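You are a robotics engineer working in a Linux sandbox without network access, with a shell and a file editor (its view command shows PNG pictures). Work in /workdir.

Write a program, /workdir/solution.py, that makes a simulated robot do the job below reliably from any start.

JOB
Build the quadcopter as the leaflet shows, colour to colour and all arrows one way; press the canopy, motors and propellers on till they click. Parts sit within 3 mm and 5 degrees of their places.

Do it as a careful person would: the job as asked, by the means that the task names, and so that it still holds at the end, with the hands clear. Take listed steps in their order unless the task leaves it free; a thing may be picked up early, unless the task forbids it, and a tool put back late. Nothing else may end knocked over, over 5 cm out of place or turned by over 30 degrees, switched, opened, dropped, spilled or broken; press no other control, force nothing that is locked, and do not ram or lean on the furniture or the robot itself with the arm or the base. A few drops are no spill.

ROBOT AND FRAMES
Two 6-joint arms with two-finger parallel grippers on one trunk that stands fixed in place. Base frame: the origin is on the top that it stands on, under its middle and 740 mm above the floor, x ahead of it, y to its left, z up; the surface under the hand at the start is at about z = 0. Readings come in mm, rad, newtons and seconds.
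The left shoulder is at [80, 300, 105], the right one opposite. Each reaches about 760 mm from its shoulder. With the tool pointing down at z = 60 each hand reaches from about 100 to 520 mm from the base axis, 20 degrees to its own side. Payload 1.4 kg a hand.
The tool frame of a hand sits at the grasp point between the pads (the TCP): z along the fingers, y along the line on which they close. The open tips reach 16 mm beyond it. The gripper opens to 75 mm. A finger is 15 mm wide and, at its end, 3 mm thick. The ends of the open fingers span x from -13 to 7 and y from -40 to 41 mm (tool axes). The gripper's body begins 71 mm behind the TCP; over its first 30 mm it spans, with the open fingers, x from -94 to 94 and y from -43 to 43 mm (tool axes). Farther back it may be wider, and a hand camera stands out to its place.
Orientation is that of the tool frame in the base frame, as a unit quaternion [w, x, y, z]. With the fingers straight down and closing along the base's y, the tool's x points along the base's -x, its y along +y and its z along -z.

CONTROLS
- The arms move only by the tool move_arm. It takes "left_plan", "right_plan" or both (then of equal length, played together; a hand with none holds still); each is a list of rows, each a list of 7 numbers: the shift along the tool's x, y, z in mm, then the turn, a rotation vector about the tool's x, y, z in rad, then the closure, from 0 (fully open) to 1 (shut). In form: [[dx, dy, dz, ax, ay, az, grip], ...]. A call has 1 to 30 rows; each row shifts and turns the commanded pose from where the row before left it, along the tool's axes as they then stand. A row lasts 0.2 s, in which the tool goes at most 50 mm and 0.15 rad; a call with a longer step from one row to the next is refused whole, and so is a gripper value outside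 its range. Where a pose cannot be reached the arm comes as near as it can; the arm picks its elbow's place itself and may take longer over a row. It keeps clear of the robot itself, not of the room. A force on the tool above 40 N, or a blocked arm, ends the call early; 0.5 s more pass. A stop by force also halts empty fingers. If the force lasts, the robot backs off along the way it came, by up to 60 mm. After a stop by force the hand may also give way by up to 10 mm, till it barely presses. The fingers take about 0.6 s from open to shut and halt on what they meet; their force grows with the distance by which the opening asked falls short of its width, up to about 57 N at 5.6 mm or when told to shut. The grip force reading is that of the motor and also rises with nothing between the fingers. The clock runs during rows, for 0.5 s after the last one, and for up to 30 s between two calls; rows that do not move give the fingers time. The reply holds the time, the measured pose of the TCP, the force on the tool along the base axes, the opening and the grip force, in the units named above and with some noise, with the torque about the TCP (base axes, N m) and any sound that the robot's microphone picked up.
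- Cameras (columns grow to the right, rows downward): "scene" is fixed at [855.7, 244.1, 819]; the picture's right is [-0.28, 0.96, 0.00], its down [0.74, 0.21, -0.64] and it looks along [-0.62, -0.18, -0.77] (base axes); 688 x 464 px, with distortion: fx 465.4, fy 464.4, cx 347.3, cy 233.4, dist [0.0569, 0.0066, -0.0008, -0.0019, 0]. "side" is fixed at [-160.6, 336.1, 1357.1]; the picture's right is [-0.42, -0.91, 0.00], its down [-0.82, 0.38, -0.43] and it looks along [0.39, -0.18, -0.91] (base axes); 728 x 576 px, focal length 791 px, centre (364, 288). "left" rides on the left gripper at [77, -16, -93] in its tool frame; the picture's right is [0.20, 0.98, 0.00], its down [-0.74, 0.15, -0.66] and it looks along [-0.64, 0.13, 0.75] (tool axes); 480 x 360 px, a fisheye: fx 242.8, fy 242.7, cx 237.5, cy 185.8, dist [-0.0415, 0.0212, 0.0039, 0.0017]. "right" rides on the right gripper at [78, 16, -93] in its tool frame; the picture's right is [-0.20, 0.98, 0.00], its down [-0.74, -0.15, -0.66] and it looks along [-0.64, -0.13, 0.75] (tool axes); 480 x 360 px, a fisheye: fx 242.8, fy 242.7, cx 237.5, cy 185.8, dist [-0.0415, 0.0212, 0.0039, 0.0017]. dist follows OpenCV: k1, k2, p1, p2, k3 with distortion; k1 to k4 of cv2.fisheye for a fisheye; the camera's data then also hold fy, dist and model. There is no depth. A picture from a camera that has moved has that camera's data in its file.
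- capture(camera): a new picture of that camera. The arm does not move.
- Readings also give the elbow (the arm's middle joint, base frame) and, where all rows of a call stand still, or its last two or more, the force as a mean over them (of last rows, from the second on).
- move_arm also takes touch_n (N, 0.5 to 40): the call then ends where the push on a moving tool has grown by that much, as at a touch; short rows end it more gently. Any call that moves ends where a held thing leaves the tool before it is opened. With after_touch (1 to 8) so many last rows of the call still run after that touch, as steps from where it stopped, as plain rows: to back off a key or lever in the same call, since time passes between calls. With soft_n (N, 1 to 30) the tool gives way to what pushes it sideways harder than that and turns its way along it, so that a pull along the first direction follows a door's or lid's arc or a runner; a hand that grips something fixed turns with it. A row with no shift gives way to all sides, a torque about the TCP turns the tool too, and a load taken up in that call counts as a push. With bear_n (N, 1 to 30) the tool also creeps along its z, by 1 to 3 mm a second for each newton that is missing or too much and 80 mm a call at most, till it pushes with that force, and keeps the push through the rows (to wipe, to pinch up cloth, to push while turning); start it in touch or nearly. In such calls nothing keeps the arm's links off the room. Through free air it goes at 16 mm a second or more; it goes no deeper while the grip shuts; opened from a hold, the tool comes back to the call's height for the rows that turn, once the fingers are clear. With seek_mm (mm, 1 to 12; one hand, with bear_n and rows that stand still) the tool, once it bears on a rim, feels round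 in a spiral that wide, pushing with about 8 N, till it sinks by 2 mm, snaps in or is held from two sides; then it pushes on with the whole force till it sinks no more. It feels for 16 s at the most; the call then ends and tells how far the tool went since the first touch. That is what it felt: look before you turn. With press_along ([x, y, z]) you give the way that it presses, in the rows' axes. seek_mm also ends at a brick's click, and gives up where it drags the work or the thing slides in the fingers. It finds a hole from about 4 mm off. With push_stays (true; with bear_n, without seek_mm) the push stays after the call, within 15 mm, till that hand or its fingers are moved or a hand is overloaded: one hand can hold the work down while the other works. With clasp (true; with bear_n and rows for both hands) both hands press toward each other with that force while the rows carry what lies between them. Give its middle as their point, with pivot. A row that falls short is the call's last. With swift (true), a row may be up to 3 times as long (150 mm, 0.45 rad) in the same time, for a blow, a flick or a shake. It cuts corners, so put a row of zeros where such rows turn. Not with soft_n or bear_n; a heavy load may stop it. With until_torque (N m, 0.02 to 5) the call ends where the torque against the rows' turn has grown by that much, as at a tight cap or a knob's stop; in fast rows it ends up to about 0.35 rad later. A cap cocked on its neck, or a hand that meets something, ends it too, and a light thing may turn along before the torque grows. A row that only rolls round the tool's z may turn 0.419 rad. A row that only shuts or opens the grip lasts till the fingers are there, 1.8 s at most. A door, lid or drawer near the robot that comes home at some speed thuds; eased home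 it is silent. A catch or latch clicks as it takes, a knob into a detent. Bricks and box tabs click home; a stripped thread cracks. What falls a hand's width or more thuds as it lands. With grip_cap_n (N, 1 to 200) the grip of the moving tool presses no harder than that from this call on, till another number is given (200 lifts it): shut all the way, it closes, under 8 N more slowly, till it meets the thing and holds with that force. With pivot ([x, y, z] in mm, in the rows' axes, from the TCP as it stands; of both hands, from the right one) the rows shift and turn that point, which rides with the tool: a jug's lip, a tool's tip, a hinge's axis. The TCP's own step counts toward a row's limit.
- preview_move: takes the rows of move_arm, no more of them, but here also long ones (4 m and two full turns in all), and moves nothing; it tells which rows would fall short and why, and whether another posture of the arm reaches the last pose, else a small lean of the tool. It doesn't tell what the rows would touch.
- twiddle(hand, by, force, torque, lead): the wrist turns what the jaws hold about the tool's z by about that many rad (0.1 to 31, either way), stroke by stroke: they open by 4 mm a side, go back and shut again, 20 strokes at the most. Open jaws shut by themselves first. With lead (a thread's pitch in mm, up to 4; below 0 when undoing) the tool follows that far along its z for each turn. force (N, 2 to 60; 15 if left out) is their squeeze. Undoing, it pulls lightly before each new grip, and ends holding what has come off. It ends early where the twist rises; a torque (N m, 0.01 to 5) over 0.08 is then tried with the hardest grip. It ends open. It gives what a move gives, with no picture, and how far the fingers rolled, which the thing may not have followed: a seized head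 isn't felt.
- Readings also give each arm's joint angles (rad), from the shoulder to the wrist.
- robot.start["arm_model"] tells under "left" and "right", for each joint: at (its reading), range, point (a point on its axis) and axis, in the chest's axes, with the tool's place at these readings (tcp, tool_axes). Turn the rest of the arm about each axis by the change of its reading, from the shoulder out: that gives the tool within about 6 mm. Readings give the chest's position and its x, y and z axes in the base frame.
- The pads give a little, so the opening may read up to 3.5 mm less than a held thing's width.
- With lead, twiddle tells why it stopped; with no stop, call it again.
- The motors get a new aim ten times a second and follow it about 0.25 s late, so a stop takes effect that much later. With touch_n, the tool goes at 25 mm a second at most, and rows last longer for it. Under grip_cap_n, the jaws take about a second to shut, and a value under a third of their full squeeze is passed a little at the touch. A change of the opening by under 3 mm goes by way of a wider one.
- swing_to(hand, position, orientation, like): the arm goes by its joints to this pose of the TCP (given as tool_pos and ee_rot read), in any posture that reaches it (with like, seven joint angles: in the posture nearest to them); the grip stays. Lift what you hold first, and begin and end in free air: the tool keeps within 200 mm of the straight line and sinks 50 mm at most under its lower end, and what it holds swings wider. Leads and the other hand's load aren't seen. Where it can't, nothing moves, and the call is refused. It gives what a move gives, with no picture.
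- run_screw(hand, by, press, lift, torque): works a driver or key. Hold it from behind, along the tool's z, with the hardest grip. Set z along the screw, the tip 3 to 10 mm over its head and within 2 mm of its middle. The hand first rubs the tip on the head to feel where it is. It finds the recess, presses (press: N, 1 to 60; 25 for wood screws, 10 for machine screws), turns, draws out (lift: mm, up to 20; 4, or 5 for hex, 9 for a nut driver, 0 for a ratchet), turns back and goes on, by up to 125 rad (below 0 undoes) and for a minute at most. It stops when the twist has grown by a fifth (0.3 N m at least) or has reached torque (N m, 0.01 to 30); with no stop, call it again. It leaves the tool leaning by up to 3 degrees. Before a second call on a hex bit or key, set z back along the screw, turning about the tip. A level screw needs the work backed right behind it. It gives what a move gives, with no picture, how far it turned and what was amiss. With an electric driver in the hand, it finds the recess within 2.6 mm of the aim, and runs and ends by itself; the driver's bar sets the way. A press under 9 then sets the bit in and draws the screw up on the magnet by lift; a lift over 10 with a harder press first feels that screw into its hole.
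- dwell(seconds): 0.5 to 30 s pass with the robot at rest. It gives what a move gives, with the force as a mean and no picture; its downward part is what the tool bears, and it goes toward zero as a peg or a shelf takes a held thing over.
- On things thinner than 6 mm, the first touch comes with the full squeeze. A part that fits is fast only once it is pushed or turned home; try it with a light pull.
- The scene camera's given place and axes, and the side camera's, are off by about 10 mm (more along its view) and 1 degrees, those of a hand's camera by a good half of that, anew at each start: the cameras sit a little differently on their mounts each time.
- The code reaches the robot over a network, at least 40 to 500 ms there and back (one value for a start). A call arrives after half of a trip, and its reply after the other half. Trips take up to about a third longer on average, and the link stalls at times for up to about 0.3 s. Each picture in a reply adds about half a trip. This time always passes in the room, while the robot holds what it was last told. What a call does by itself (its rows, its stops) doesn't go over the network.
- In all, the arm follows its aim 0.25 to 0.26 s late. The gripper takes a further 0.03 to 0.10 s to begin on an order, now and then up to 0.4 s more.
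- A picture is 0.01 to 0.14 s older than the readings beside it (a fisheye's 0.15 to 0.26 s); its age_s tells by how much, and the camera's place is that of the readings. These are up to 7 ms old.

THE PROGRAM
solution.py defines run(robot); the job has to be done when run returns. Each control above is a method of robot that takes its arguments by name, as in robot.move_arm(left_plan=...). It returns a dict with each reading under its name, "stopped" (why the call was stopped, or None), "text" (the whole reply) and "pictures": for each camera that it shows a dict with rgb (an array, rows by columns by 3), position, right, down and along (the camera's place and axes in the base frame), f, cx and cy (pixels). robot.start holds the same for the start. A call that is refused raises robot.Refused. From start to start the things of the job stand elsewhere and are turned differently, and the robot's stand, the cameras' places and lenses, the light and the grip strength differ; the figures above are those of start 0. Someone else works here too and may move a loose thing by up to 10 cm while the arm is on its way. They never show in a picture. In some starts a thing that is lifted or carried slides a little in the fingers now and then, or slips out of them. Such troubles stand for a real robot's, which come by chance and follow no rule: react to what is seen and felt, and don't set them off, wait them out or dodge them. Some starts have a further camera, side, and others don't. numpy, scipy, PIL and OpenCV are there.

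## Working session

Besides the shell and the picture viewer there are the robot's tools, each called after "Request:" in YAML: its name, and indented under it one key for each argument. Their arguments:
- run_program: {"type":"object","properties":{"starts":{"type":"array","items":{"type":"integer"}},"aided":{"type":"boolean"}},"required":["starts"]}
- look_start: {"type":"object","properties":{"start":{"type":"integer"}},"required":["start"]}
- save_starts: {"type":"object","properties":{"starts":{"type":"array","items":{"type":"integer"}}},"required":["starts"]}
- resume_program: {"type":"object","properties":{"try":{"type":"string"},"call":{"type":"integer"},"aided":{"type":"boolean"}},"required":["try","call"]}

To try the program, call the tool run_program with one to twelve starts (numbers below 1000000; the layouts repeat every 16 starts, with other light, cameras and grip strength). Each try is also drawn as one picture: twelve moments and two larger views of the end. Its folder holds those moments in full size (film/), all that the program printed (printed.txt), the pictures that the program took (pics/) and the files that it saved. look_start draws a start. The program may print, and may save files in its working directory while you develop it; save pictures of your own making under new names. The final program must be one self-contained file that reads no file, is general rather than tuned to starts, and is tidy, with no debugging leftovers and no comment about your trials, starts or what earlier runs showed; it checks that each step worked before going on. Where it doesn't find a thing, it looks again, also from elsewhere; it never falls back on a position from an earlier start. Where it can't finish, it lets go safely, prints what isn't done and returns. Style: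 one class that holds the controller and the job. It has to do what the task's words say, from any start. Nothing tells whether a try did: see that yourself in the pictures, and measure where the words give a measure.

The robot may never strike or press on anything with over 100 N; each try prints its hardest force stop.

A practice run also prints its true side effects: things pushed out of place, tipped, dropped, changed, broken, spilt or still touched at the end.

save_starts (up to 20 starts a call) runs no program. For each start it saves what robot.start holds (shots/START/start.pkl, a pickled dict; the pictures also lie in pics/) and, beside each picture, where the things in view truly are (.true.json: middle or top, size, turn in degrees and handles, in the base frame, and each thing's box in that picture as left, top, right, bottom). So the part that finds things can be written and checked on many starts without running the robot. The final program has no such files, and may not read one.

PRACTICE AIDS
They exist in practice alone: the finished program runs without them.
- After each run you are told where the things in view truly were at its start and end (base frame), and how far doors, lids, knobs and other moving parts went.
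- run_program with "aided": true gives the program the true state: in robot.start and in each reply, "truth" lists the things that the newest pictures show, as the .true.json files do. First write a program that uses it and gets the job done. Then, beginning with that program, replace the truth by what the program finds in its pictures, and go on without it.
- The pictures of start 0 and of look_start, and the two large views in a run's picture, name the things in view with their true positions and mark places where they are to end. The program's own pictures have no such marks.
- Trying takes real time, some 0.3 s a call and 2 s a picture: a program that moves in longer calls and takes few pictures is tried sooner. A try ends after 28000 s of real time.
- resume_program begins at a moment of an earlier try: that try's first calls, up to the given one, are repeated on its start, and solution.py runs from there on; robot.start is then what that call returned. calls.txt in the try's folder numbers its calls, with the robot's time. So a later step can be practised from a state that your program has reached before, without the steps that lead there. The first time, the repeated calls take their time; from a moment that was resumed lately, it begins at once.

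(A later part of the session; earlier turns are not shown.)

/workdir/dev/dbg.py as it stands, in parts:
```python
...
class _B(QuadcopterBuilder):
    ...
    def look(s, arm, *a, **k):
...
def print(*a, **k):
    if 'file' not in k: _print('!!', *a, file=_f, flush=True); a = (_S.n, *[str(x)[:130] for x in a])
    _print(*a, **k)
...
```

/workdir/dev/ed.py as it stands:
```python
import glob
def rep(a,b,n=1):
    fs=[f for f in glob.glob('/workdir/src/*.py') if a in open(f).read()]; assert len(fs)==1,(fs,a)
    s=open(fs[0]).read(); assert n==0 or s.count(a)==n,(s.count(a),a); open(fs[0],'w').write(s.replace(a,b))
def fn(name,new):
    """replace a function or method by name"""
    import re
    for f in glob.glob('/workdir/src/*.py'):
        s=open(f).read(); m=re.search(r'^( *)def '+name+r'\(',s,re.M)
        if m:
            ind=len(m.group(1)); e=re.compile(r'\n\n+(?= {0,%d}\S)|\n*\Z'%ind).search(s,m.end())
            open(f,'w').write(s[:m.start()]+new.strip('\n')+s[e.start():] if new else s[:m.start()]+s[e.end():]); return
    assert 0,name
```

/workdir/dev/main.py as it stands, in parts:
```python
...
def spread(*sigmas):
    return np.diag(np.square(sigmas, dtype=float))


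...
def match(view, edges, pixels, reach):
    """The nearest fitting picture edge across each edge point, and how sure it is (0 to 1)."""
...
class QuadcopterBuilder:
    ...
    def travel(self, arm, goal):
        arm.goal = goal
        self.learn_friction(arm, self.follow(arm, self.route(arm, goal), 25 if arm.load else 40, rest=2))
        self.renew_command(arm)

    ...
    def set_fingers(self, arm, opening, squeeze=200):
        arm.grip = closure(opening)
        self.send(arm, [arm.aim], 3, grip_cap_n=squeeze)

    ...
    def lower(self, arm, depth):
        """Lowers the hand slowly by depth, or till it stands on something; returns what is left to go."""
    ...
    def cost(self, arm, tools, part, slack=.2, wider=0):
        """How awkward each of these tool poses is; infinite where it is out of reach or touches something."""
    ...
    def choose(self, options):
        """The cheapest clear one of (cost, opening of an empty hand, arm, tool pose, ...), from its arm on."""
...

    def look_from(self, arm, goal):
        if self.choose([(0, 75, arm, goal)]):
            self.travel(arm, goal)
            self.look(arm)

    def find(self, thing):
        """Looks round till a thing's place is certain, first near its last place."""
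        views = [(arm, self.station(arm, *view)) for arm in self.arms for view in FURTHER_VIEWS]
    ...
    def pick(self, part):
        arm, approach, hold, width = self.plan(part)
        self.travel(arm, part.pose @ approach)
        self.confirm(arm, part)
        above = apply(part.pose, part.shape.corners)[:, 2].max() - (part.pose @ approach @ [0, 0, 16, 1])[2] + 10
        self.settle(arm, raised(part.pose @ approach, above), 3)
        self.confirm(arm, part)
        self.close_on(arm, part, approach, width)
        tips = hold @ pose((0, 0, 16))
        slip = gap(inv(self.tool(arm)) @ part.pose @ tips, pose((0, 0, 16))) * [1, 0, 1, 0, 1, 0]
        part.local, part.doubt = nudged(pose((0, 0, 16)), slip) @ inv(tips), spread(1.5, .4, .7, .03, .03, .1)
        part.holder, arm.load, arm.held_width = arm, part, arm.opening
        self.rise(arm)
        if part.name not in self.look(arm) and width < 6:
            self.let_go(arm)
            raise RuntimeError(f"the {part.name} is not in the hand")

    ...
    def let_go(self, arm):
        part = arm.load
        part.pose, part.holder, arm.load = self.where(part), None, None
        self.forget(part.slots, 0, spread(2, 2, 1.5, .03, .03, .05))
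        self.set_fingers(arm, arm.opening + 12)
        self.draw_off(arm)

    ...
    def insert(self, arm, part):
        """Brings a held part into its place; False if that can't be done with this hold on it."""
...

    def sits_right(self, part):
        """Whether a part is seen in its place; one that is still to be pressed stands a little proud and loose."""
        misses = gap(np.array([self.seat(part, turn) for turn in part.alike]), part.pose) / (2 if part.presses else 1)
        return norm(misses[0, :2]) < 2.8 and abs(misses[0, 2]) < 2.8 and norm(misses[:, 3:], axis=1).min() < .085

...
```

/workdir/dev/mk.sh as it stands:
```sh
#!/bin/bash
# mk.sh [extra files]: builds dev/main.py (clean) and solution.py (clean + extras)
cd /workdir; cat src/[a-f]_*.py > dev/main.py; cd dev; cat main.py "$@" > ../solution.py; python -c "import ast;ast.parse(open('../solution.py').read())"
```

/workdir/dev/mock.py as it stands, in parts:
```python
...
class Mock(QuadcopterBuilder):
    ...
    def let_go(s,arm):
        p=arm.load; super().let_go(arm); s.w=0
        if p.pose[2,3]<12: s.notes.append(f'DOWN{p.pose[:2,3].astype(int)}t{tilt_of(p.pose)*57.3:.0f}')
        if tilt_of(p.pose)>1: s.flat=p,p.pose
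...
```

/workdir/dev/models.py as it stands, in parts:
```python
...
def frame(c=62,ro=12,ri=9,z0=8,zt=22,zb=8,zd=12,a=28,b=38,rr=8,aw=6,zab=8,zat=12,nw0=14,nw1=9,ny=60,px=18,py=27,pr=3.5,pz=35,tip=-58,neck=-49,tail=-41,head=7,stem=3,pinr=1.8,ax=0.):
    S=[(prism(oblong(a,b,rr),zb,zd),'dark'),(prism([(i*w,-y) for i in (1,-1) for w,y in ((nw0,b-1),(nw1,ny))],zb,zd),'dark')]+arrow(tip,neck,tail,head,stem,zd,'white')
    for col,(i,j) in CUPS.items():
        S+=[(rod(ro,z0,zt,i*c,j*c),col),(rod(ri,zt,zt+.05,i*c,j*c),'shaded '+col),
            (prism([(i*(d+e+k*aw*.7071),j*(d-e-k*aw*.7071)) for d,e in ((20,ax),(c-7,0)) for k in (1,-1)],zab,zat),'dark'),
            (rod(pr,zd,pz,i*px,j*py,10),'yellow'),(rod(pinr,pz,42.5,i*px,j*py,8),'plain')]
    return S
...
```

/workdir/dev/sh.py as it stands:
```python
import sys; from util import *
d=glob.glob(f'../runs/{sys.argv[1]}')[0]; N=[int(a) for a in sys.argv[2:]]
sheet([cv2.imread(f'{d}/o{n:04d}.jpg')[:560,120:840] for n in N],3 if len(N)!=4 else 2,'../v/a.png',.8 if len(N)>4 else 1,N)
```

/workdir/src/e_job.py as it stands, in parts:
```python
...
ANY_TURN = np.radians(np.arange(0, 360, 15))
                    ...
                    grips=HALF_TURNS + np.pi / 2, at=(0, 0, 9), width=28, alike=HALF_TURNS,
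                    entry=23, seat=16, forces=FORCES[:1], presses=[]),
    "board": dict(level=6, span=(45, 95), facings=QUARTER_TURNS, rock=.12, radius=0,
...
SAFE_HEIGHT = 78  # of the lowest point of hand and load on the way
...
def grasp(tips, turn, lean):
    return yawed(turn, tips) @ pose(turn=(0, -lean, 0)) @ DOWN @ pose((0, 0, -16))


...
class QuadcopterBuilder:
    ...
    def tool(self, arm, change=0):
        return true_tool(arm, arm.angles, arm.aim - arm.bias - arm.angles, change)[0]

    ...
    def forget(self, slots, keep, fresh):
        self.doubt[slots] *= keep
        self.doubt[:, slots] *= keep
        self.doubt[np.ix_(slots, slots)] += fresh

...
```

```bash
cd /workdir/dev; ./lg 027_start32 90 142 170 | grep -v "preview\|line_up"; echo; ./lg 027_start34 402 456 170 | grep -v "preview"
```

```text
91 l pick>travel [390.1 92.2 93.9] w 42.0 F [1 0 0] 
93 l pick>confirm LOOK fr81 ba76 ca58 rmo?40 gmo?45 ymo?33 rpr97
 TRUE [-1. -0.2] [16.0, 34.0] tilt 0 yaw -180.0
94 l pick>settle [388.3 93.2 63.9] w 42.0 F [1 0 1] 
95 l pick>confirm LOOK fr84 ba67 ca58 rmo?36 ymo?59 rpr97
 TRUE [-1. -0.2] [16.0, 34.0] tilt 0 yaw -180.0
96 l pick>close_on>settle [388.8 91.9 45.7] w 42.0 F [2 0 1] 
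97 l pick>close_on>settle [389.1 92.8 45.1] w 42.0 F [2 -2 1] 
98 l pick>close_on>settle [387.9 92.6 43.8] w 42.0 F [1 0 0] 
99 l pick>close_on>set_fingers [388.7 92.4 43.4] w 26.9 F [2 -1 1] 
100 l pick>rise [389.7 92.3 97.2] w 26.9 F [-2 2 -2] rel [0.7 -2.9 56.6] tilt 2.7 yaw 179.7
101 l pick LOOK fr88 ba89 ca59 rmo?47 ymo?46 rpr96 ypr86
 local [0.2 0. 24.7] [-0. 0.4 0.5]
 TRUE [-1. -0.2] [69.0, 88.0] tilt 1 yaw -180.0
103 l travel [388. 88.5 99. ] w 26.9 F [5 -4 2] rel [1. 1.7 58.1] tilt 0.7 yaw 179.7
105 l confirm LOOK fr84 ba89 ca59 rmo?39 ymo?55 rpr97
 local [0.2 0. 24.8] [-0.1 0.4 0.4]
 TRUE [0.2 3.2] [70.0, 90.0] tilt 2 yaw -179.0
106 l enter>settle [388.1 90.2 52.7] w 26.9 F [0 -1 1] rel [1. 0.1 11.9] tilt 0.3 yaw -180.0
107 l enter>confirm LOOK fr83 ba87 ca57 rmo?32 ymo?18 rpr92
 local [0.2 0. 24.8] [-0.1 0.5 0.3]
 TRUE [0.5 2.2] [24.0, 45.0] tilt 3 yaw -179.0
109 l enter [389.6 90.7 47.6] w 26.9 F [-2 1 2] rel [-0.3 -0.8 6.7] tilt 0.7 yaw 179.9
110 l enter>lower [389.3 90.2 47.3] w 26.9 F [2 -1 7] rel [-0.1 -0.3 6.5] tilt 0.7 yaw 179.8
111 l move [390. 89.9 51.6] w 26.9 F [-1 0 -2] rel [-0.9 -0.2 10.8] tilt 0.6 yaw 179.8
!! attempt 1 battery
112 l enter>settle [389. 90.3 49.9] w 26.9 F [5 -3 0] rel [0.3 -0.2 9.1] tilt 0.6 yaw 180.0
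113 l enter>settle [388.7 89.8 50.3] w 26.9 F [6 -3 0] rel [0.3 0.4 9.5] tilt 0.4 yaw 179.8
114 l enter>confirm LOOK fr81 ba87 ca60 rmo?31 ymo?17 rpr96
 local [0.2 0. 24.8] [-0.1 0.5 0.2]
 TRUE [0.7 1.2] [21.0, 41.0] tilt 3 yaw -180.0
117 l enter [389.4 89.2 47.2] w 26.9 F [0 -1 3] rel [-0.6 -0.3 6.4] tilt 0.4 yaw -179.8
118 l enter>lower [389.4 89.8 47. ] w 26.9 F [2 -2 6] rel [-0.4 -0.9 6.1] tilt 0.4 yaw -179.7
119 l move [388.8 89.7 51.2] w 26.9 F [0 0 -3] rel [0.2 -0.6 10.3] tilt 0.5 yaw -179.7
!! attempt 2 battery
120 l enter>settle [388.7 89. 50.9] w 26.9 F [6 -3 1] rel [-0.1 0.1 10. ] tilt 0.1 yaw -179.9
121 l enter>confirm LOOK fr82 ba87 ca59 rmo?38 ymo?12 rpr92
 local [0.2 0. 24.7] [-0.1 0.4 0.2]
 TRUE [0.5 2.2] [22.0, 42.0] tilt 3 yaw -180.0
127 l enter [389.7 88.6 47. ] w 26.9 F [-4 3 1] rel [-1.2 0.1 6.2] tilt 0.7 yaw -179.9
128 l enter>lower [389.4 88.1 46.8] w 26.9 F [2 -2 6] rel [-1. 0.7 6. ] tilt 0.7 yaw 180.0
129 l move [389.7 87.8 51.3] w 26.9 F [0 0 -2] rel [-1.3 1. 10.5] tilt 0.9 yaw 179.9
!! attempt 3 battery
130 l enter>settle [389.8 88.2 51.8] w 26.9 F [5 -4 0] rel [-1.5 0.3 11. ] tilt 0.3 yaw -180.0
131 l enter>confirm LOOK fr83 ba87 ca56 rmo?27 ymo?15 rpr97
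 local [0.2 0. 24.7] [-0.1 0.4 0.1]
 TRUE [-0.4 1.9] [23.0, 43.0] tilt 3 yaw -180.0
134 l enter [388.7 89. 44.5] w 26.9 F [-2 0 1] rel [0.6 -2.3 3.7] tilt 1.0 yaw -180.0
135 l enter>lower [388.5 88.6 44.2] w 26.9 F [4 -3 6] rel [0.8 -1.9 3.4] tilt 1.0 yaw 179.9
136 l press [388.3 88.4 44.1] w 26.9 F [3 -3 5] rel [0.8 -1.6 3.3] tilt 0.8 yaw 179.8
137 l press [388.1 88.7 44.5] w 26.9 F [1 -1 0] rel [1. -1.9 3.7] tilt 0.8 yaw 179.8
138 l let_go>set_fingers [388.1 88.7 44.5] w 38.9 F [1 1 -1] 
139 l let_go>draw_off [388.1 89.1 67.2] w 38.9 F [0 1 -2] 
140 l let_go>draw_off>rise [387.7 89.6 91.8] w 38.9 F [-2 0 -2] 
141 l LOOK fr84 ba71 ca57 rmo?36 gmo?48 ymo?36 rpr98
 TRUE [1. 0.2] [16.0, 34.0] tilt 0 yaw -180.0
== SITS battery True [1. -2.3 2.6] tilt 1.5 yaw 179.8
142 l find>look_from>choose>set_fingers [387.8 89.7 92.7] w 75.0 F [-3 1 -2] 

402 l pick>confirm LOOK ypr90
403 l pick>close_on>settle [424.2 293.1 26.9] w 25.8 F [3 0 6] 
404 l pick>close_on>settle [424.3 293.3 26.9] w 25.8 F [3 0 4] 
405 l pick>close_on>settle [424.3 293.5 26.9] w 25.8 F [3 1 4] 
406 l pick>close_on>settle [424.3 293.6 26.9] w 25.8 F [3 0 5] 
407 l pick>close_on>set_fingers [428. 290.3 27.9] w 11.4 F [2 0 4] 
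408 l pick>rise [428. 290. 102.8] w 11.4 F [0 0 -3] 
409 l pick LOOK ypr87
 local [1. 0.2 25.2] [0.5 1.9 1.2]
411 l travel [423.6 18. 100.7] w 11.0 F [-5 4 -3] rel [-2.4 -0.4 38.9] tilt 0.2 yaw 60.2
413 l confirm LOOK fr60 ypr89 bpr89
 local [0.9 0.3 25.3] [0.4 1.9 1.3]
 TRUE [1.3 3.9] [76.0, 95.0] tilt 7 yaw 239.0
414 l enter>settle [423.1 15.3 73.6] w 11.0 F [1 -1 2] rel [0.3 -0.3 11.8] tilt 0.1 yaw 59.8
415 l enter>set_fingers [423. 15.4 73.4] w 12.2 F [0 0 1] rel [0.1 -0.4 11.6] tilt 0.1 yaw 59.8
416 l enter>confirm LOOK fr59 ypr75 bpr82
 local [0.8 0.3 25.4] [0.4 1.8 1.4]
 TRUE [1.4 1.9] [47.0, 66.0] tilt 6 yaw 239.0
417 l enter>line_up [424.2 16. 73. ] w 12.2 F [0 0 0] rel [-0.4 0.8 11.1] tilt 0.2 yaw 59.7
418 l enter>line_up [423.3 14.3 72.8] w 12.2 F [1 0 0] rel [1.5 0. 10.9] tilt 0.4 yaw 59.4
419 l enter>line_up [423.8 15.2 73.2] w 12.2 F [0 -1 0] rel [0.3 0.6 11.3] tilt 0.3 yaw 59.6
420 l enter [424.2 15.4 71. ] w 12.2 F [-3 2 2] rel [0.2 0.9 9.1] tilt 0.2 yaw 59.7
421 l enter>lower [425.9 13.8 70.6] w 12.2 F [4 -3 6] rel [1.8 3. 8.9] tilt 1.0 yaw 59.6
422 l move [425.3 14. 72.2] w 12.2 F [-2 3 -2] rel [1.5 2.3 10.4] tilt 0.8 yaw 59.6
!! attempt 1 yellow propeller
423 l enter>settle [423.5 16. 74.4] w 12.2 F [-4 4 -2] rel [-0.5 0. 12.5] tilt 0.1 yaw 60.0
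424 l enter>set_fingers [423.6 16. 74.5] w 12.2 F [-5 3 -2] rel [-0.5 0.2 12.6] tilt 0.1 yaw 60.0
425 l enter>confirm LOOK fr58 ypr82 bpr82
 local [1.2 0.2 25.7] [0.9 6.8 2. ]
 TRUE [1.4 1.9] [46.0, 69.0] tilt 6 yaw 238.0
426 l enter>settle [423. 19. 71.7] w 12.2 F [3 -3 0] rel [-2.2 0.4 10.2] tilt 0.3 yaw 59.9
427 l enter>settle [422.9 19.8 72.7] w 12.2 F [-2 2 -3] rel [-3. 0.1 11.2] tilt 0.4 yaw 60.0
428 l enter>settle [423.9 17.4 73.2] w 12.2 F [-2 2 -1] rel [-0.6 1.5 11.7] tilt 0.1 yaw 60.2
429 l enter>line_up [422.8 17.7 72.9] w 12.2 F [-1 0 0] rel [-0.7 0.2 11.4] tilt 0.5 yaw 60.5
430 l enter>line_up [422.7 18. 71.8] w 12.2 F [0 1 -1] rel [-1. 0.1 10.3] tilt 0.7 yaw 60.4
431 l enter>line_up [422.4 16.3 71.4] w 12.2 F [2 -1 -1] rel [1. -0.2 9.9] tilt 1.1 yaw 60.2
432 l enter>line_up [422.7 16.7 71.5] w 12.2 F [-2 1 0] rel [0.4 0.2 10. ] tilt 0.8 yaw 60.5
433 l enter [422.9 16.1 70.3] w 12.2 F [0 0 3] rel [0.9 0.4 8.8] tilt 0.8 yaw 60.2
434 l enter>lower [424.4 14. 69.5] w 12.2 F [3 -2 5] rel [3.1 2.3 8.2] tilt 1.0 yaw 60.3
435 l move [424.7 14.5 74.4] w 12.2 F [-2 2 -4] rel [2.5 2.5 13. ] tilt 0.9 yaw 60.2
!! attempt 2 yellow propeller
436 l enter>settle [420.9 19.1 71.1] w 12.2 F [5 -5 1] rel [-2.2 -1.7 9.5] tilt 0.5 yaw 60.0
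437 l enter>settle [421.2 18.2 72.8] w 12.2 F [-2 0 -1] rel [-1.2 -1.5 11.2] tilt 0.4 yaw 60.0
438 l enter>set_fingers [421.2 18.2 72.9] w 12.2 F [0 2 -1] rel [-1.2 -1.4 11.3] tilt 0.4 yaw 60.0
439 l enter>confirm LOOK fr63 ypr80 bpr?51
 local [1.4 0.2 25.8] [1.1 9.7 2.1]
 TRUE [-0.5 0.8] [46.0, 68.0] tilt 5 yaw 239.0
440 l enter>settle [422.6 17.5 71.2] w 12.2 F [5 -4 0] rel [-1. 0.7 10. ] tilt 0.3 yaw 60.1
441 l enter>settle [422.8 17. 72.4] w 12.2 F [1 1 -2] rel [-0.5 1.1 11.3] tilt 0.1 yaw 60.1
442 l enter>line_up [422.4 15. 72.8] w 12.2 F [-2 2 -1] rel [1.7 0.8 11.7] tilt 0.2 yaw 59.8
443 l enter [422.3 14.4 69.5] w 12.2 F [-4 3 0] rel [2.2 0.7 8.4] tilt 0.4 yaw 59.7
444 l enter>lower [424.6 12.9 69.2] w 12.2 F [3 -1 5] rel [3.7 3.3 8.2] tilt 0.5 yaw 59.7
445 l move [424.1 14. 71.7] w 12.2 F [-1 0 -2] rel [2.5 2.7 10.7] tilt 0.3 yaw 59.8
!! attempt 3 yellow propeller
446 l enter>settle [422.5 16.4 72.4] w 12.2 F [4 -4 1] rel [0.2 0.8 11.3] tilt 0.2 yaw 59.9
447 l enter>set_fingers [422.4 16.3 72.3] w 12.2 F [4 -3 0] rel [0.3 0.7 11.2] tilt 0.2 yaw 59.9
448 l enter>confirm LOOK fr58 ypr84 bpr?0
 local [1.4 0.2 25.9] [1. 10.2 2.2]
 TRUE [1.4 -0. ] [48.0, 66.0] tilt 3 yaw 240.0
449 l enter>line_up [424.6 15.5 73.5] w 12.2 F [1 -1 0] rel [0.2 1.8 12.4] tilt 0.7 yaw 60.5
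450 l enter>line_up [424.6 17.8 72.8] w 12.2 F [-3 2 -2] rel [-2.1 1.5 11.7] tilt 0.9 yaw 60.7
451 l enter>line_up [423.2 17. 73.1] w 12.2 F [0 0 0] rel [-1.1 -0.1 12. ] tilt 0.7 yaw 60.4
452 l enter>line_up [425.2 15.5 73.9] w 11.8 F [1 -1 -1] rel [0.3 2.4 12.8] tilt 0.6 yaw 60.4
453 l enter>line_up [423.5 16.5 73.3] w 11.8 F [-2 1 -1] rel [-0.7 0.4 12.1] tilt 0.8 yaw 60.6
454 l enter [423.6 16.6 69.1] w 11.8 F [-4 2 0] rel [-0.9 0.3 7.9] tilt 1.2 yaw 60.6
455 l enter>lower [424.1 16.7 64.8] w 11.8 F [0 0 3] rel [-1.1 1. 3.7] tilt 1.0 yaw 60.7
456 l press [424.7 16.9 64.7] w 11.8 F [-2 2 -2] rel [-1.3 1.5 3.6] tilt 1.0 yaw 60.7
```

```bash
cd /workdir/dev; head -3 ../runs/027_start32/dbg.txt; ./lg 027_start32 55 90 170 | grep -v "preview\|line_up"; grep -h "SITS battery\|SITS board" ../runs/02[4-7]*/dbg.txt | sort | sed -E 's/ +/ /g; s/== SITS //' | paste - - | column -t -s$'\t'; python sh.py 027_start32 95 107 131 141
```

```text
camera left 0.95 [ 72.  -19.4 -87.7]
camera right 0.91 [ 76.9  11.  -92.8]
1 r look_from>choose>take_turn>park>travel [ 246.9 -332.3  130.6] w 75.0 F [3 1 3] 
56 r look_from LOOK ca62 gmo55 ymo?25 bmo81 gpr95 bpr85
58 r look_from>travel [231.4 -299.4 139.9] w 75.0 F [2 0 2] 
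60 r look_from LOOK bmo75 bpr68
61 l pick>plan>choose>set_fingers [246.2 332.2 129.3] w 42.0 F [3 1 1] 
== PICK battery left [248.6 66.5 0.3] tilt 0.2 lean 0 0 q [0.8 0.3 1.9 1. 1.5 0.8]
63 l pick>travel [248.1 67. 93.5] w 42.0 F [-4 4 -1] 
65 l pick>confirm LOOK fr79 ba96 gmo82 rpr94 ypr86 bpr86
66 l pick>settle [248.3 67.5 45. ] w 42.0 F [0 1 2] 
67 l pick>confirm LOOK fr72 ba92 gmo79 rpr99 ypr82 bpr79
68 l pick>close_on>settle [248.5 66.6 26. ] w 42.0 F [1 0 2] 
69 l pick>close_on>set_fingers [248. 66.9 24.4] w 26.9 F [2 -2 4] 
70 l pick>rise [248.2 67.5 100. ] w 26.9 F [-2 2 -4] 
71 l pick LOOK fr74 ba87 gmo81 ymo?28 rpr95 ypr82 bpr85
 local [-0.6 -0. 24.3] [0. -0.3 -0.2]
73 l travel [391.7 89.8 101.9] w 26.9 F [-6 3 -3] rel [-1. 1.8 61.5] tilt 0.5 yaw -179.9
75 l confirm LOOK fr85 ba87 ca59 rmo?41 ymo?46 rpr94
 local [-0.6 -0. 24.3] [-0. -0.3 -0.2]
 TRUE [-0.5 1.9] [78.0, 96.0] tilt 1 yaw -180.0
76 l enter>settle [388.3 90.7 48.8] w 26.9 F [-8 6 -2] rel [2.8 1.6 8.4] tilt 0.6 yaw 179.5
77 l enter>settle [389. 91.4 49.2] w 26.9 F [-1 -1 -2] rel [2.4 0.8 8.9] tilt 0.5 yaw 179.7
78 l enter>settle [392.1 90.2 52.1] w 26.9 F [-2 0 -2] rel [-1.2 1.4 11.7] tilt 0.3 yaw 179.9
79 l enter>confirm LOOK fr84 ba90 ca59 rmo?26 ymo?23 rpr93
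 local [-0.6 -0. 24.3] [-0.2 -0.3 -0.3]
 TRUE [-0.5 1.9] [28.0, 46.0] tilt 1 yaw -180.0
81 l enter [390.2 92.2 45.4] w 26.9 F [-2 1 1] rel [1.7 -0.5 5.1] tilt 1.4 yaw 179.9
82 l enter>lower [389.8 91.7 45. ] w 26.9 F [4 -4 7] rel [2. 0.1 4.6] tilt 1.3 yaw 179.8
83 l press [389.7 92.1 45. ] w 26.9 F [1 -1 6] rel [2.1 -0.2 4.6] tilt 1.4 yaw 179.9
84 l press [389.5 92.2 45.2] w 26.9 F [-3 2 0] rel [2.4 -0.3 4.9] tilt 1.4 yaw 179.9
85 l let_go>set_fingers [390.2 92.6 45.5] w 38.9 F [1 -1 1] 
86 l let_go>draw_off [390.5 92.5 67.7] w 38.9 F [0 0 -3] 
87 l let_go>draw_off>rise [389.8 92.2 92.7] w 38.9 F [-1 1 -2] 
88 l LOOK fr84 ba77 ca60 rmo?35 gmo74 ymo?44 rpr99
 TRUE [-1. -0.2] [16.0, 34.0] tilt 0 yaw -180.0
== SITS battery False [0.6 -2.8 3.6] tilt 2.3 yaw 179.8
89 l pick>plan>choose>set_fingers [388. 91.5 93.7] w 42.0 F [0 1 0] 
== PICK battery left [389.5 92.7 19.7] tilt 2.3 lean 0 0 q [0.6 0.6 1.4 1.2 1.6 -1.1]bash: column: command not found
```

View /workdir/v/a.png

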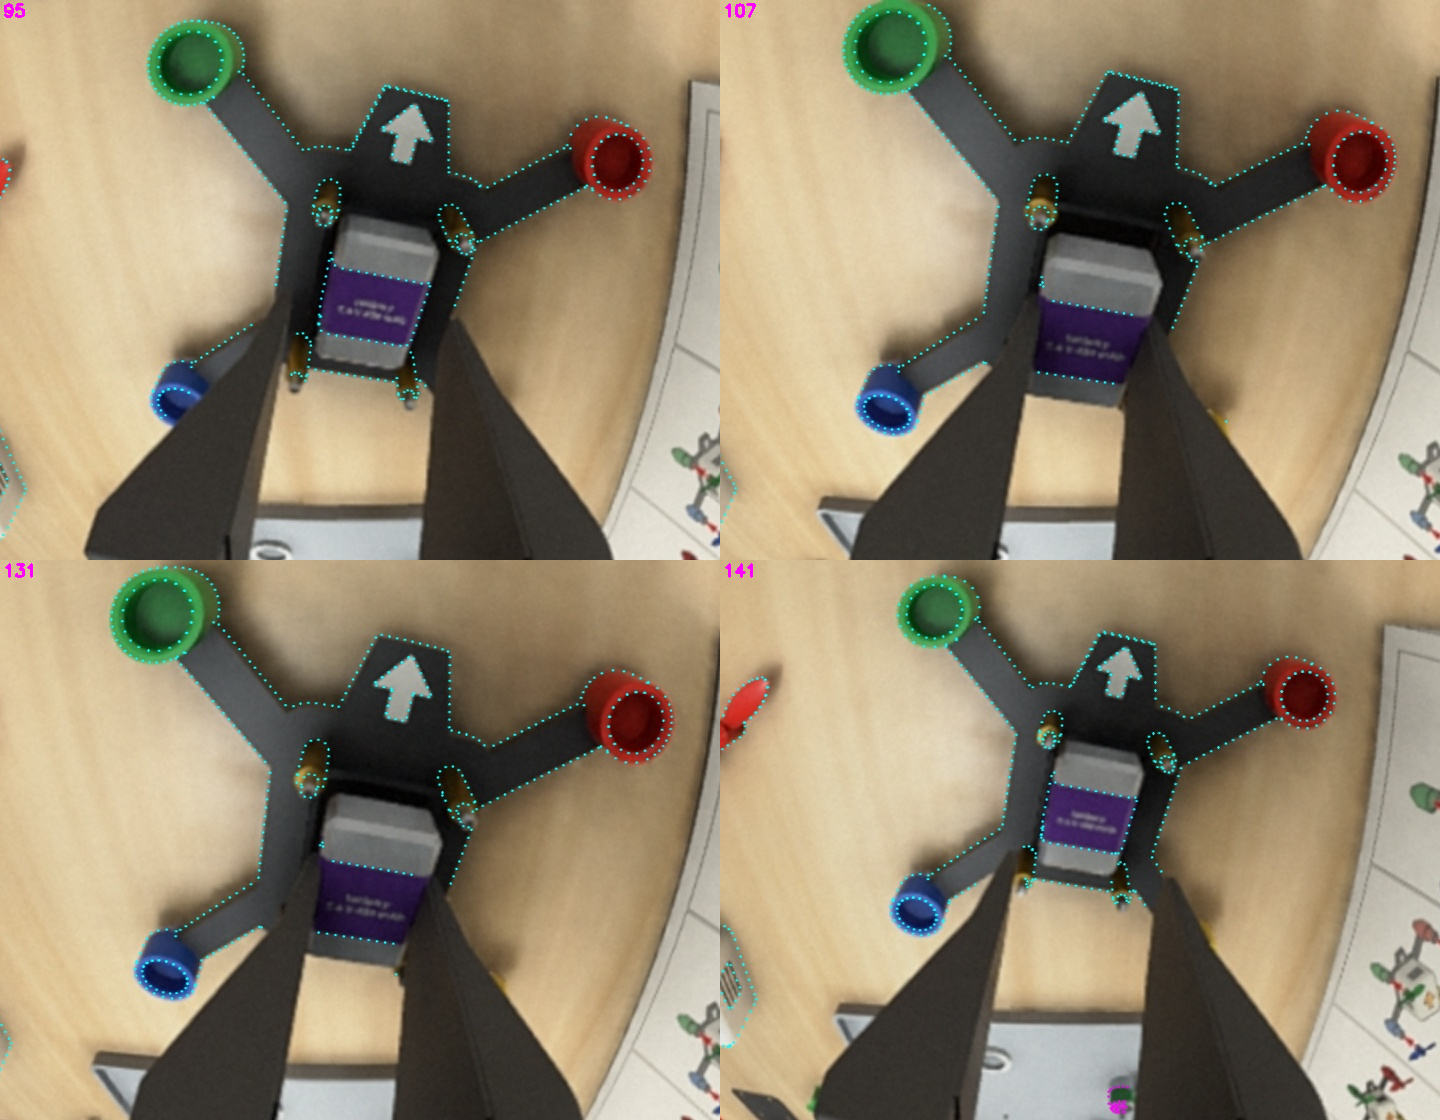

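```bash
cd /workdir/dev; grep -h "SITS battery\|SITS board" ../runs/02[4-7]*/dbg.txt | sort | sed -E 's/ +/ /g; s/== SITS //; s/battery/ba/; s/board/bo/; s/True/T/;s/tilt //; s/yaw //' | paste - - - ; grep -c "SITS.*False" ../runs/02[4-7]*/dbg.txt | grep -v ":0"; grep -h "SITS.*False" ../runs/02[4-7]*/dbg.txt
```

```text
ba False [ 0.6 -2.8 3.6] 2.3 179.8	ba T [ 0.1 -0.1 0.1] 1.5 -179.7	ba T [ 0.1 -0.3 -0.1] 1.0 0.5
ba T [ 0.1 -1.7 0.6] 0.9 -179.5	ba T [ 0.2 -0.7 0.6] 1.0 179.1	ba T [ 0.3 0.4 -0.6] 0.7 -0.1
ba T [ 0.4 0.3 -0.1] 0.9 179.7	ba T [ 0.5 0.3 -0.1] 0.7 0.1	ba T [ 0.5 0.3 -0.4] 0.8 179.9
ba T [ 1. -2.3 2.6] 1.5 179.8	ba T [ 2. -1. 0.3] 0.9 179.5	ba T [ 2.1 -0.9 -0.3] 1.2 179.3
ba T [ 2.1 -1. 0.2] 1.3 179.0	ba T [-0. 0.5 0.7] 0.9 0.1	ba T [-0. 1. 0.5] 2.0 0.6
ba T [-0.1 0.1 -0.5] 0.6 179.4	ba T [-0.1 0.3 -0.5] 0.9 -179.9	ba T [-0.1 -0.2 -0.2] 0.7 -179.9
ba T [-0.1 -0.4 -0.3] 0.9 -179.4	ba T [-0.1 -0.6 -0.3] 0.7 -179.5	ba T [-0.2 0.5 0.1] 1.2 0.2
ba T [-0.2 -0.2 -0.2] 0.5 -179.5	ba T [-0.4 -0.3 -0.5] 0.3 -179.8	ba T [-0.5 0.4 0.2] 0.5 -0.1
ba T [-0.5 0.5 -0.5] 1.1 179.4	ba T [-0.5 0.6 -0.2] 0.7 -0.1	ba T [-0.5 -0.7 -0.2] 1.0 -179.6
ba T [-0.6 0.9 -0.2] 0.8 -0.3	ba T [-0.6 -0.2 -0.6] 0.8 180.0	ba T [0.1 1.2 0.7] 1.4 0.4
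ba T [0.2 0.6 0. ] 1.2 0.1	bo T [ 0.1 0.1 -0.6] 0.1 -0.0	bo T [ 0.1 0.1 -0.7] 0.3 -0.1
bo T [ 0.1 0.4 -0.3] 0.4 0.0	bo T [ 0.1 -0.1 -0.3] 1.1 0.3	bo T [ 0.1 -0.4 -0.6] 0.5 -0.2
bo T [ 0.3 0. -0.8] 0.2 -0.1	bo T [ 0.4 0.4 -0.5] 0.2 -0.0	bo T [ 0.4 0.5 -0.1] 0.9 0.1
bo T [ 0.4 -0.6 -0.7] 0.3 0.3	bo T [ 0.4 -0.7 -0.5] 0.4 0.2	bo T [ 0.5 0.1 -0.3] 0.5 0.0
bo T [ 0.5 -0.1 -0.7] 0.8 0.1	bo T [ 0.6 -0.2 -0.8] 0.6 -0.1	bo T [ 0.6 -0.3 -0.5] 0.4 0.2
bo T [ 0.6 -0.8 -0.6] 0.4 0.2	bo T [-0. 0.3 -0.4] 0.6 0.1	bo T [-0. -0.4 -0.5] 0.9 0.2
bo T [-0. -0.4 -0.7] 0.6 0.1	bo T [-0.1 0.2 -0.6] 0.3 0.1	bo T [-0.1 0.3 -0.7] 0.4 0.1
bo T [-0.1 -0.1 -0.5] 0.7 -0.4	bo T [-0.2 0.3 -0.7] 0.2 0.0	bo T [-0.2 0.4 -0.5] 0.8 0.1
bo T [-0.2 -0.1 -0.5] 0.6 0.3	bo T [-0.2 -0.4 -0.7] 0.6 -0.2	bo T [-0.3 -0.2 -0.7] 0.6 -0.0
bo T [-0.4 0. -0.5] 0.9 -0.1	bo T [-0.6 -0.4 -0.2] 1.0 0.1	bo T [-0.7 0.4 -0.3] 0.6 -0.2
bo T [-0.7 -0.4 -0.6] 0.9 0.1		
../runs/024_start28/dbg.txt:1
../runs/026_start38/dbg.txt:1
../runs/026_start54/dbg.txt:1
../runs/027_start32/dbg.txt:1
== SITS blue propeller False [ -5.7 -23.2 -35.6] tilt 2.3 yaw -17.9
== SITS yellow motor False [-3.1 -5.2 15.7] tilt 1.4 yaw -23.6
== SITS yellow motor False [-2.4 -2.1  9.7] tilt 3.5 yaw -30.4
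== SITS battery False [ 0.6 -2.8  3.6] tilt 2.3 yaw 179.8
```

```bash
cd /workdir/dev; python - <<'E'
import glob,re
out={}
for f in sorted(glob.glob('../runs/02[4-7]*/dbg.txt')):
    kind=None; last=None
    for l in open(f):
        m=re.match(r'== PICK (?:(?:red|green|yellow|blue) )?(\w+)',l)
        if m: kind=m.group(1)
        m=re.search(r'enter>lower.* rel \[\s*(\S+)\s+(\S+)\s+([-\d.]+)',l)
        if m: last=float(m.group(3)); continue
        if last is not None:
            out.setdefault((kind,'press' in l),[]).append(last); last=None
for k,v in sorted(out.items()): print(k,*sorted(v))
E
```

```text
('battery', False) 3.7 4.1 6.0 6.1 6.5
('battery', True) -0.4 -0.3 -0.2 -0.2 -0.0 0.1 0.2 0.3 0.3 0.3 0.3 0.3 0.4 0.4 0.4 0.5 0.5 0.6 0.8 0.8 0.8 0.9 1.1 1.3 1.6 1.8 2.0 2.5 3.2 3.4 4.6
('board', True) -0.1 0.2 0.3 0.3 0.4 0.4 0.5 0.6 0.6 0.6 0.7 0.7 0.8 1.0 1.1 1.1 1.2 1.2 1.2 1.2 1.4 1.4 1.7 1.8 1.9 2.0 2.0 2.4 2.4 2.7
('canopy', False) 3.3
('canopy', True) 0.5 0.5 0.6 0.6 0.8 0.8 0.8 1.0 1.1 1.1 1.2 1.2 1.3 1.3 1.3 1.3 1.4 1.4 1.4 1.4 1.5 1.5 1.5 1.6 1.8 1.9 2.0 2.2 2.4 3.0
('motor', False) 3.4 3.4 3.7 3.7 3.9 4.3 4.6 4.6 4.8 5.1 5.2 5.2 5.2 5.9 6.7 8.0 8.2
('motor', True) -1.0 -1.0 -0.7 -0.5 -0.5 -0.4 -0.4 -0.4 -0.4 -0.4 -0.3 -0.3 -0.3 -0.3 -0.2 -0.1 -0.1 -0.1 -0.1 -0.1 -0.0 0.0 0.0 -0.0 -0.0 0.1 0.1 0.1 0.1 0.2 0.2 0.3 0.3 0.3 0.3 0.4 0.4 0.4 0.4 0.4 0.4 0.4 0.5 0.5 0.5 0.5 0.5 0.6 0.6 0.6 0.6 0.6 0.6 0.6 0.6 0.7 0.8 0.8 0.8 0.8 0.8 0.9 0.9 1.0 1.0 1.0 1.0 1.0 1.0 1.0 1.1 1.1 1.1 1.2 1.2 1.2 1.3 1.4 1.4 1.4 1.5 1.5 1.6 1.6 1.7 1.7 1.7 1.7 1.8 1.8 1.8 1.8 1.9 1.9 2.0 2.0 2.0 2.1 2.1 2.1 2.1 2.1 2.1 2.2 2.2 2.3 2.4 2.4 2.5 2.5 2.6 2.7 2.7 2.7 2.7 3.1 3.2 3.8 4.0 4.9
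('propeller', False) 5.2 5.6 5.7 5.8 6.0 6.0 7.4 7.5 8.2 8.2 8.3 8.9
('propeller', True) -0.6 0.2 0.5 0.8 1.0 1.0 1.5 1.5 1.6 1.8 1.8 1.8 1.9 1.9 2.0 2.0 2.1 2.2 2.2 2.2 2.3 2.3 2.3 2.4 2.4 2.4 2.5 2.5 2.5 2.5 2.5 2.5 2.6 2.6 2.6 2.6 2.6 2.7 2.7 2.8 2.8 2.8 2.8 2.9 2.9 2.9 2.9 3.0 3.0 3.0 3.1 3.1 3.2 3.2 3.2 3.2 3.2 3.3 3.3 3.3 3.3 3.4 3.4 3.4 3.4 3.4 3.5 3.5 3.6 3.6 3.6 3.6 3.6 3.7 3.7 3.7 3.7 3.7 3.7 3.7 3.8 3.8 3.8 3.9 3.9 3.9 3.9 4.0 4.1 4.2 4.2 4.3 4.3 4.4 4.4 4.5 4.6 4.6 4.6 4.6 4.6 4.7 4.8 4.8 4.9 4.9 5.0 5.1 5.1 5.5
```

```bash
cd /workdir/dev; export OMP_NUM_THREADS=1; cat > /tmp/e.py <<'E'
import sys; sys.path.insert(0,'/workdir/dev')
from ed import *
rep('entry=23, seat=16','entry=22, seat=16')
rep('''        self.forget(part.slots, 0, spread(2, 2, 1.5, .03, .03, .05))
        self.set_fingers(arm, arm.opening + 12)''','''        self.forget(part.slots, 0, spread(2, 2, 2.5, .04, .04, .05))
        self.set_fingers(arm, arm.opening + 12)''')
rep('''    def sits_right(self, part):''','''    def inspect(self, arm, part):
        """Looks at a placed part; at one that won't click also from another side, which tells its height."""
        seen = self.look(arm)
        if not part.presses:
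            tools = self.frame.pose @ [grasp((0, 0, SAFE_HEIGHT), turn, 0) for turn in ANY_TURN]
            costs = self.cost(arm, tools, part, slack=8) + 3 * tools[:, :3, 0] @ self.tool(arm)[:3, 0]
            seen |= self.look_from(arm, tools[costs.argmin()])
        part.lost = part.name not in seen

    def sits_right(self, part):''')
rep('''            self.let_go(arm)
            part.lost = part.name not in self.look(arm)''','''            self.let_go(arm)
            self.inspect(arm, part)''')
fn('look_from','''
    def look_from(self, arm, goal):
        if not self.choose([(0, 75, arm, goal)]):
            return set()
        self.travel(arm, goal)
        return self.look(arm)
''')
E
python /tmp/e.py; ./mk.sh dbg.py; (python mock.py 0 3 5 6 7 > /tmp/a1.txt & python mock.py 10 11 13 15 > /tmp/a2.txt; wait); cat /tmp/a1.txt /tmp/a2.txt
```

```text
0 14s 382 bbo:l10 gmo:r30 ymo:l10 gpr:l10 ypr:l10 bpr:r20 [The quadcopter is built.] {'mast': (26, 't')}
3 11s 379 cca:l20 bmo:l10 ypr:l20 [The quadcopter is built.] {'mast': (17, 'bmot'), 'leaf': (-7, 't')}
5 15s 385 rmo:l10 bmo:l20 ypr:l20 bpr:l10 [The quadcopter is built.] {'mast': (25, 't'), 'leaf': (61, 't')}
6 18s 376 bbo:l10 cca:l20 ymo:l10 rpr:l10 ypr:l10c bpr:l10 [The quadcopter is built.] {'mast': (26, 't'), 'leaf': (-4, 'rprm')}
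7 13s 391 bba:l20 cca:r10 rmo:l10 bmo:r10 rpr:l20c bpr:r10 [The quadcopter is built.] {'mast': (26, 't'), 'leaf': (28, 'bprm')}
10 12s 391 bbo:l10 cca:r10 rpr:l10 gpr:r20 ypr:l10 bpr:r10 [The quadcopter is built.] {'mast': (25, 't'), 'leaf': (56, 'bbom')}
11 13s 405 bbo:l10 cca:l10 gmo:r10 rpr:l73 DOWN[405   0]t20 rpr:r10 ypr:l10 bpr:r10 [The quadcopter is built.] {'mast': (16, 'gmot')}
13 15s 416 bba:l30 DOWN[224  45]t0 bbo:l10 ymo:l10 ypr:l20 [The quadcopter is built.] {'mast': (26, 't'), 'leaf': (23, 'yprm')}
15 16s 400 bba:r10 bbo:r10 DOWN[225  19]t0 rmo:l30 ymo:r20 bmo:r10 gpr:r10 ypr:l30 [The quadcopter is built.] {'mast': (26, 't')}
```

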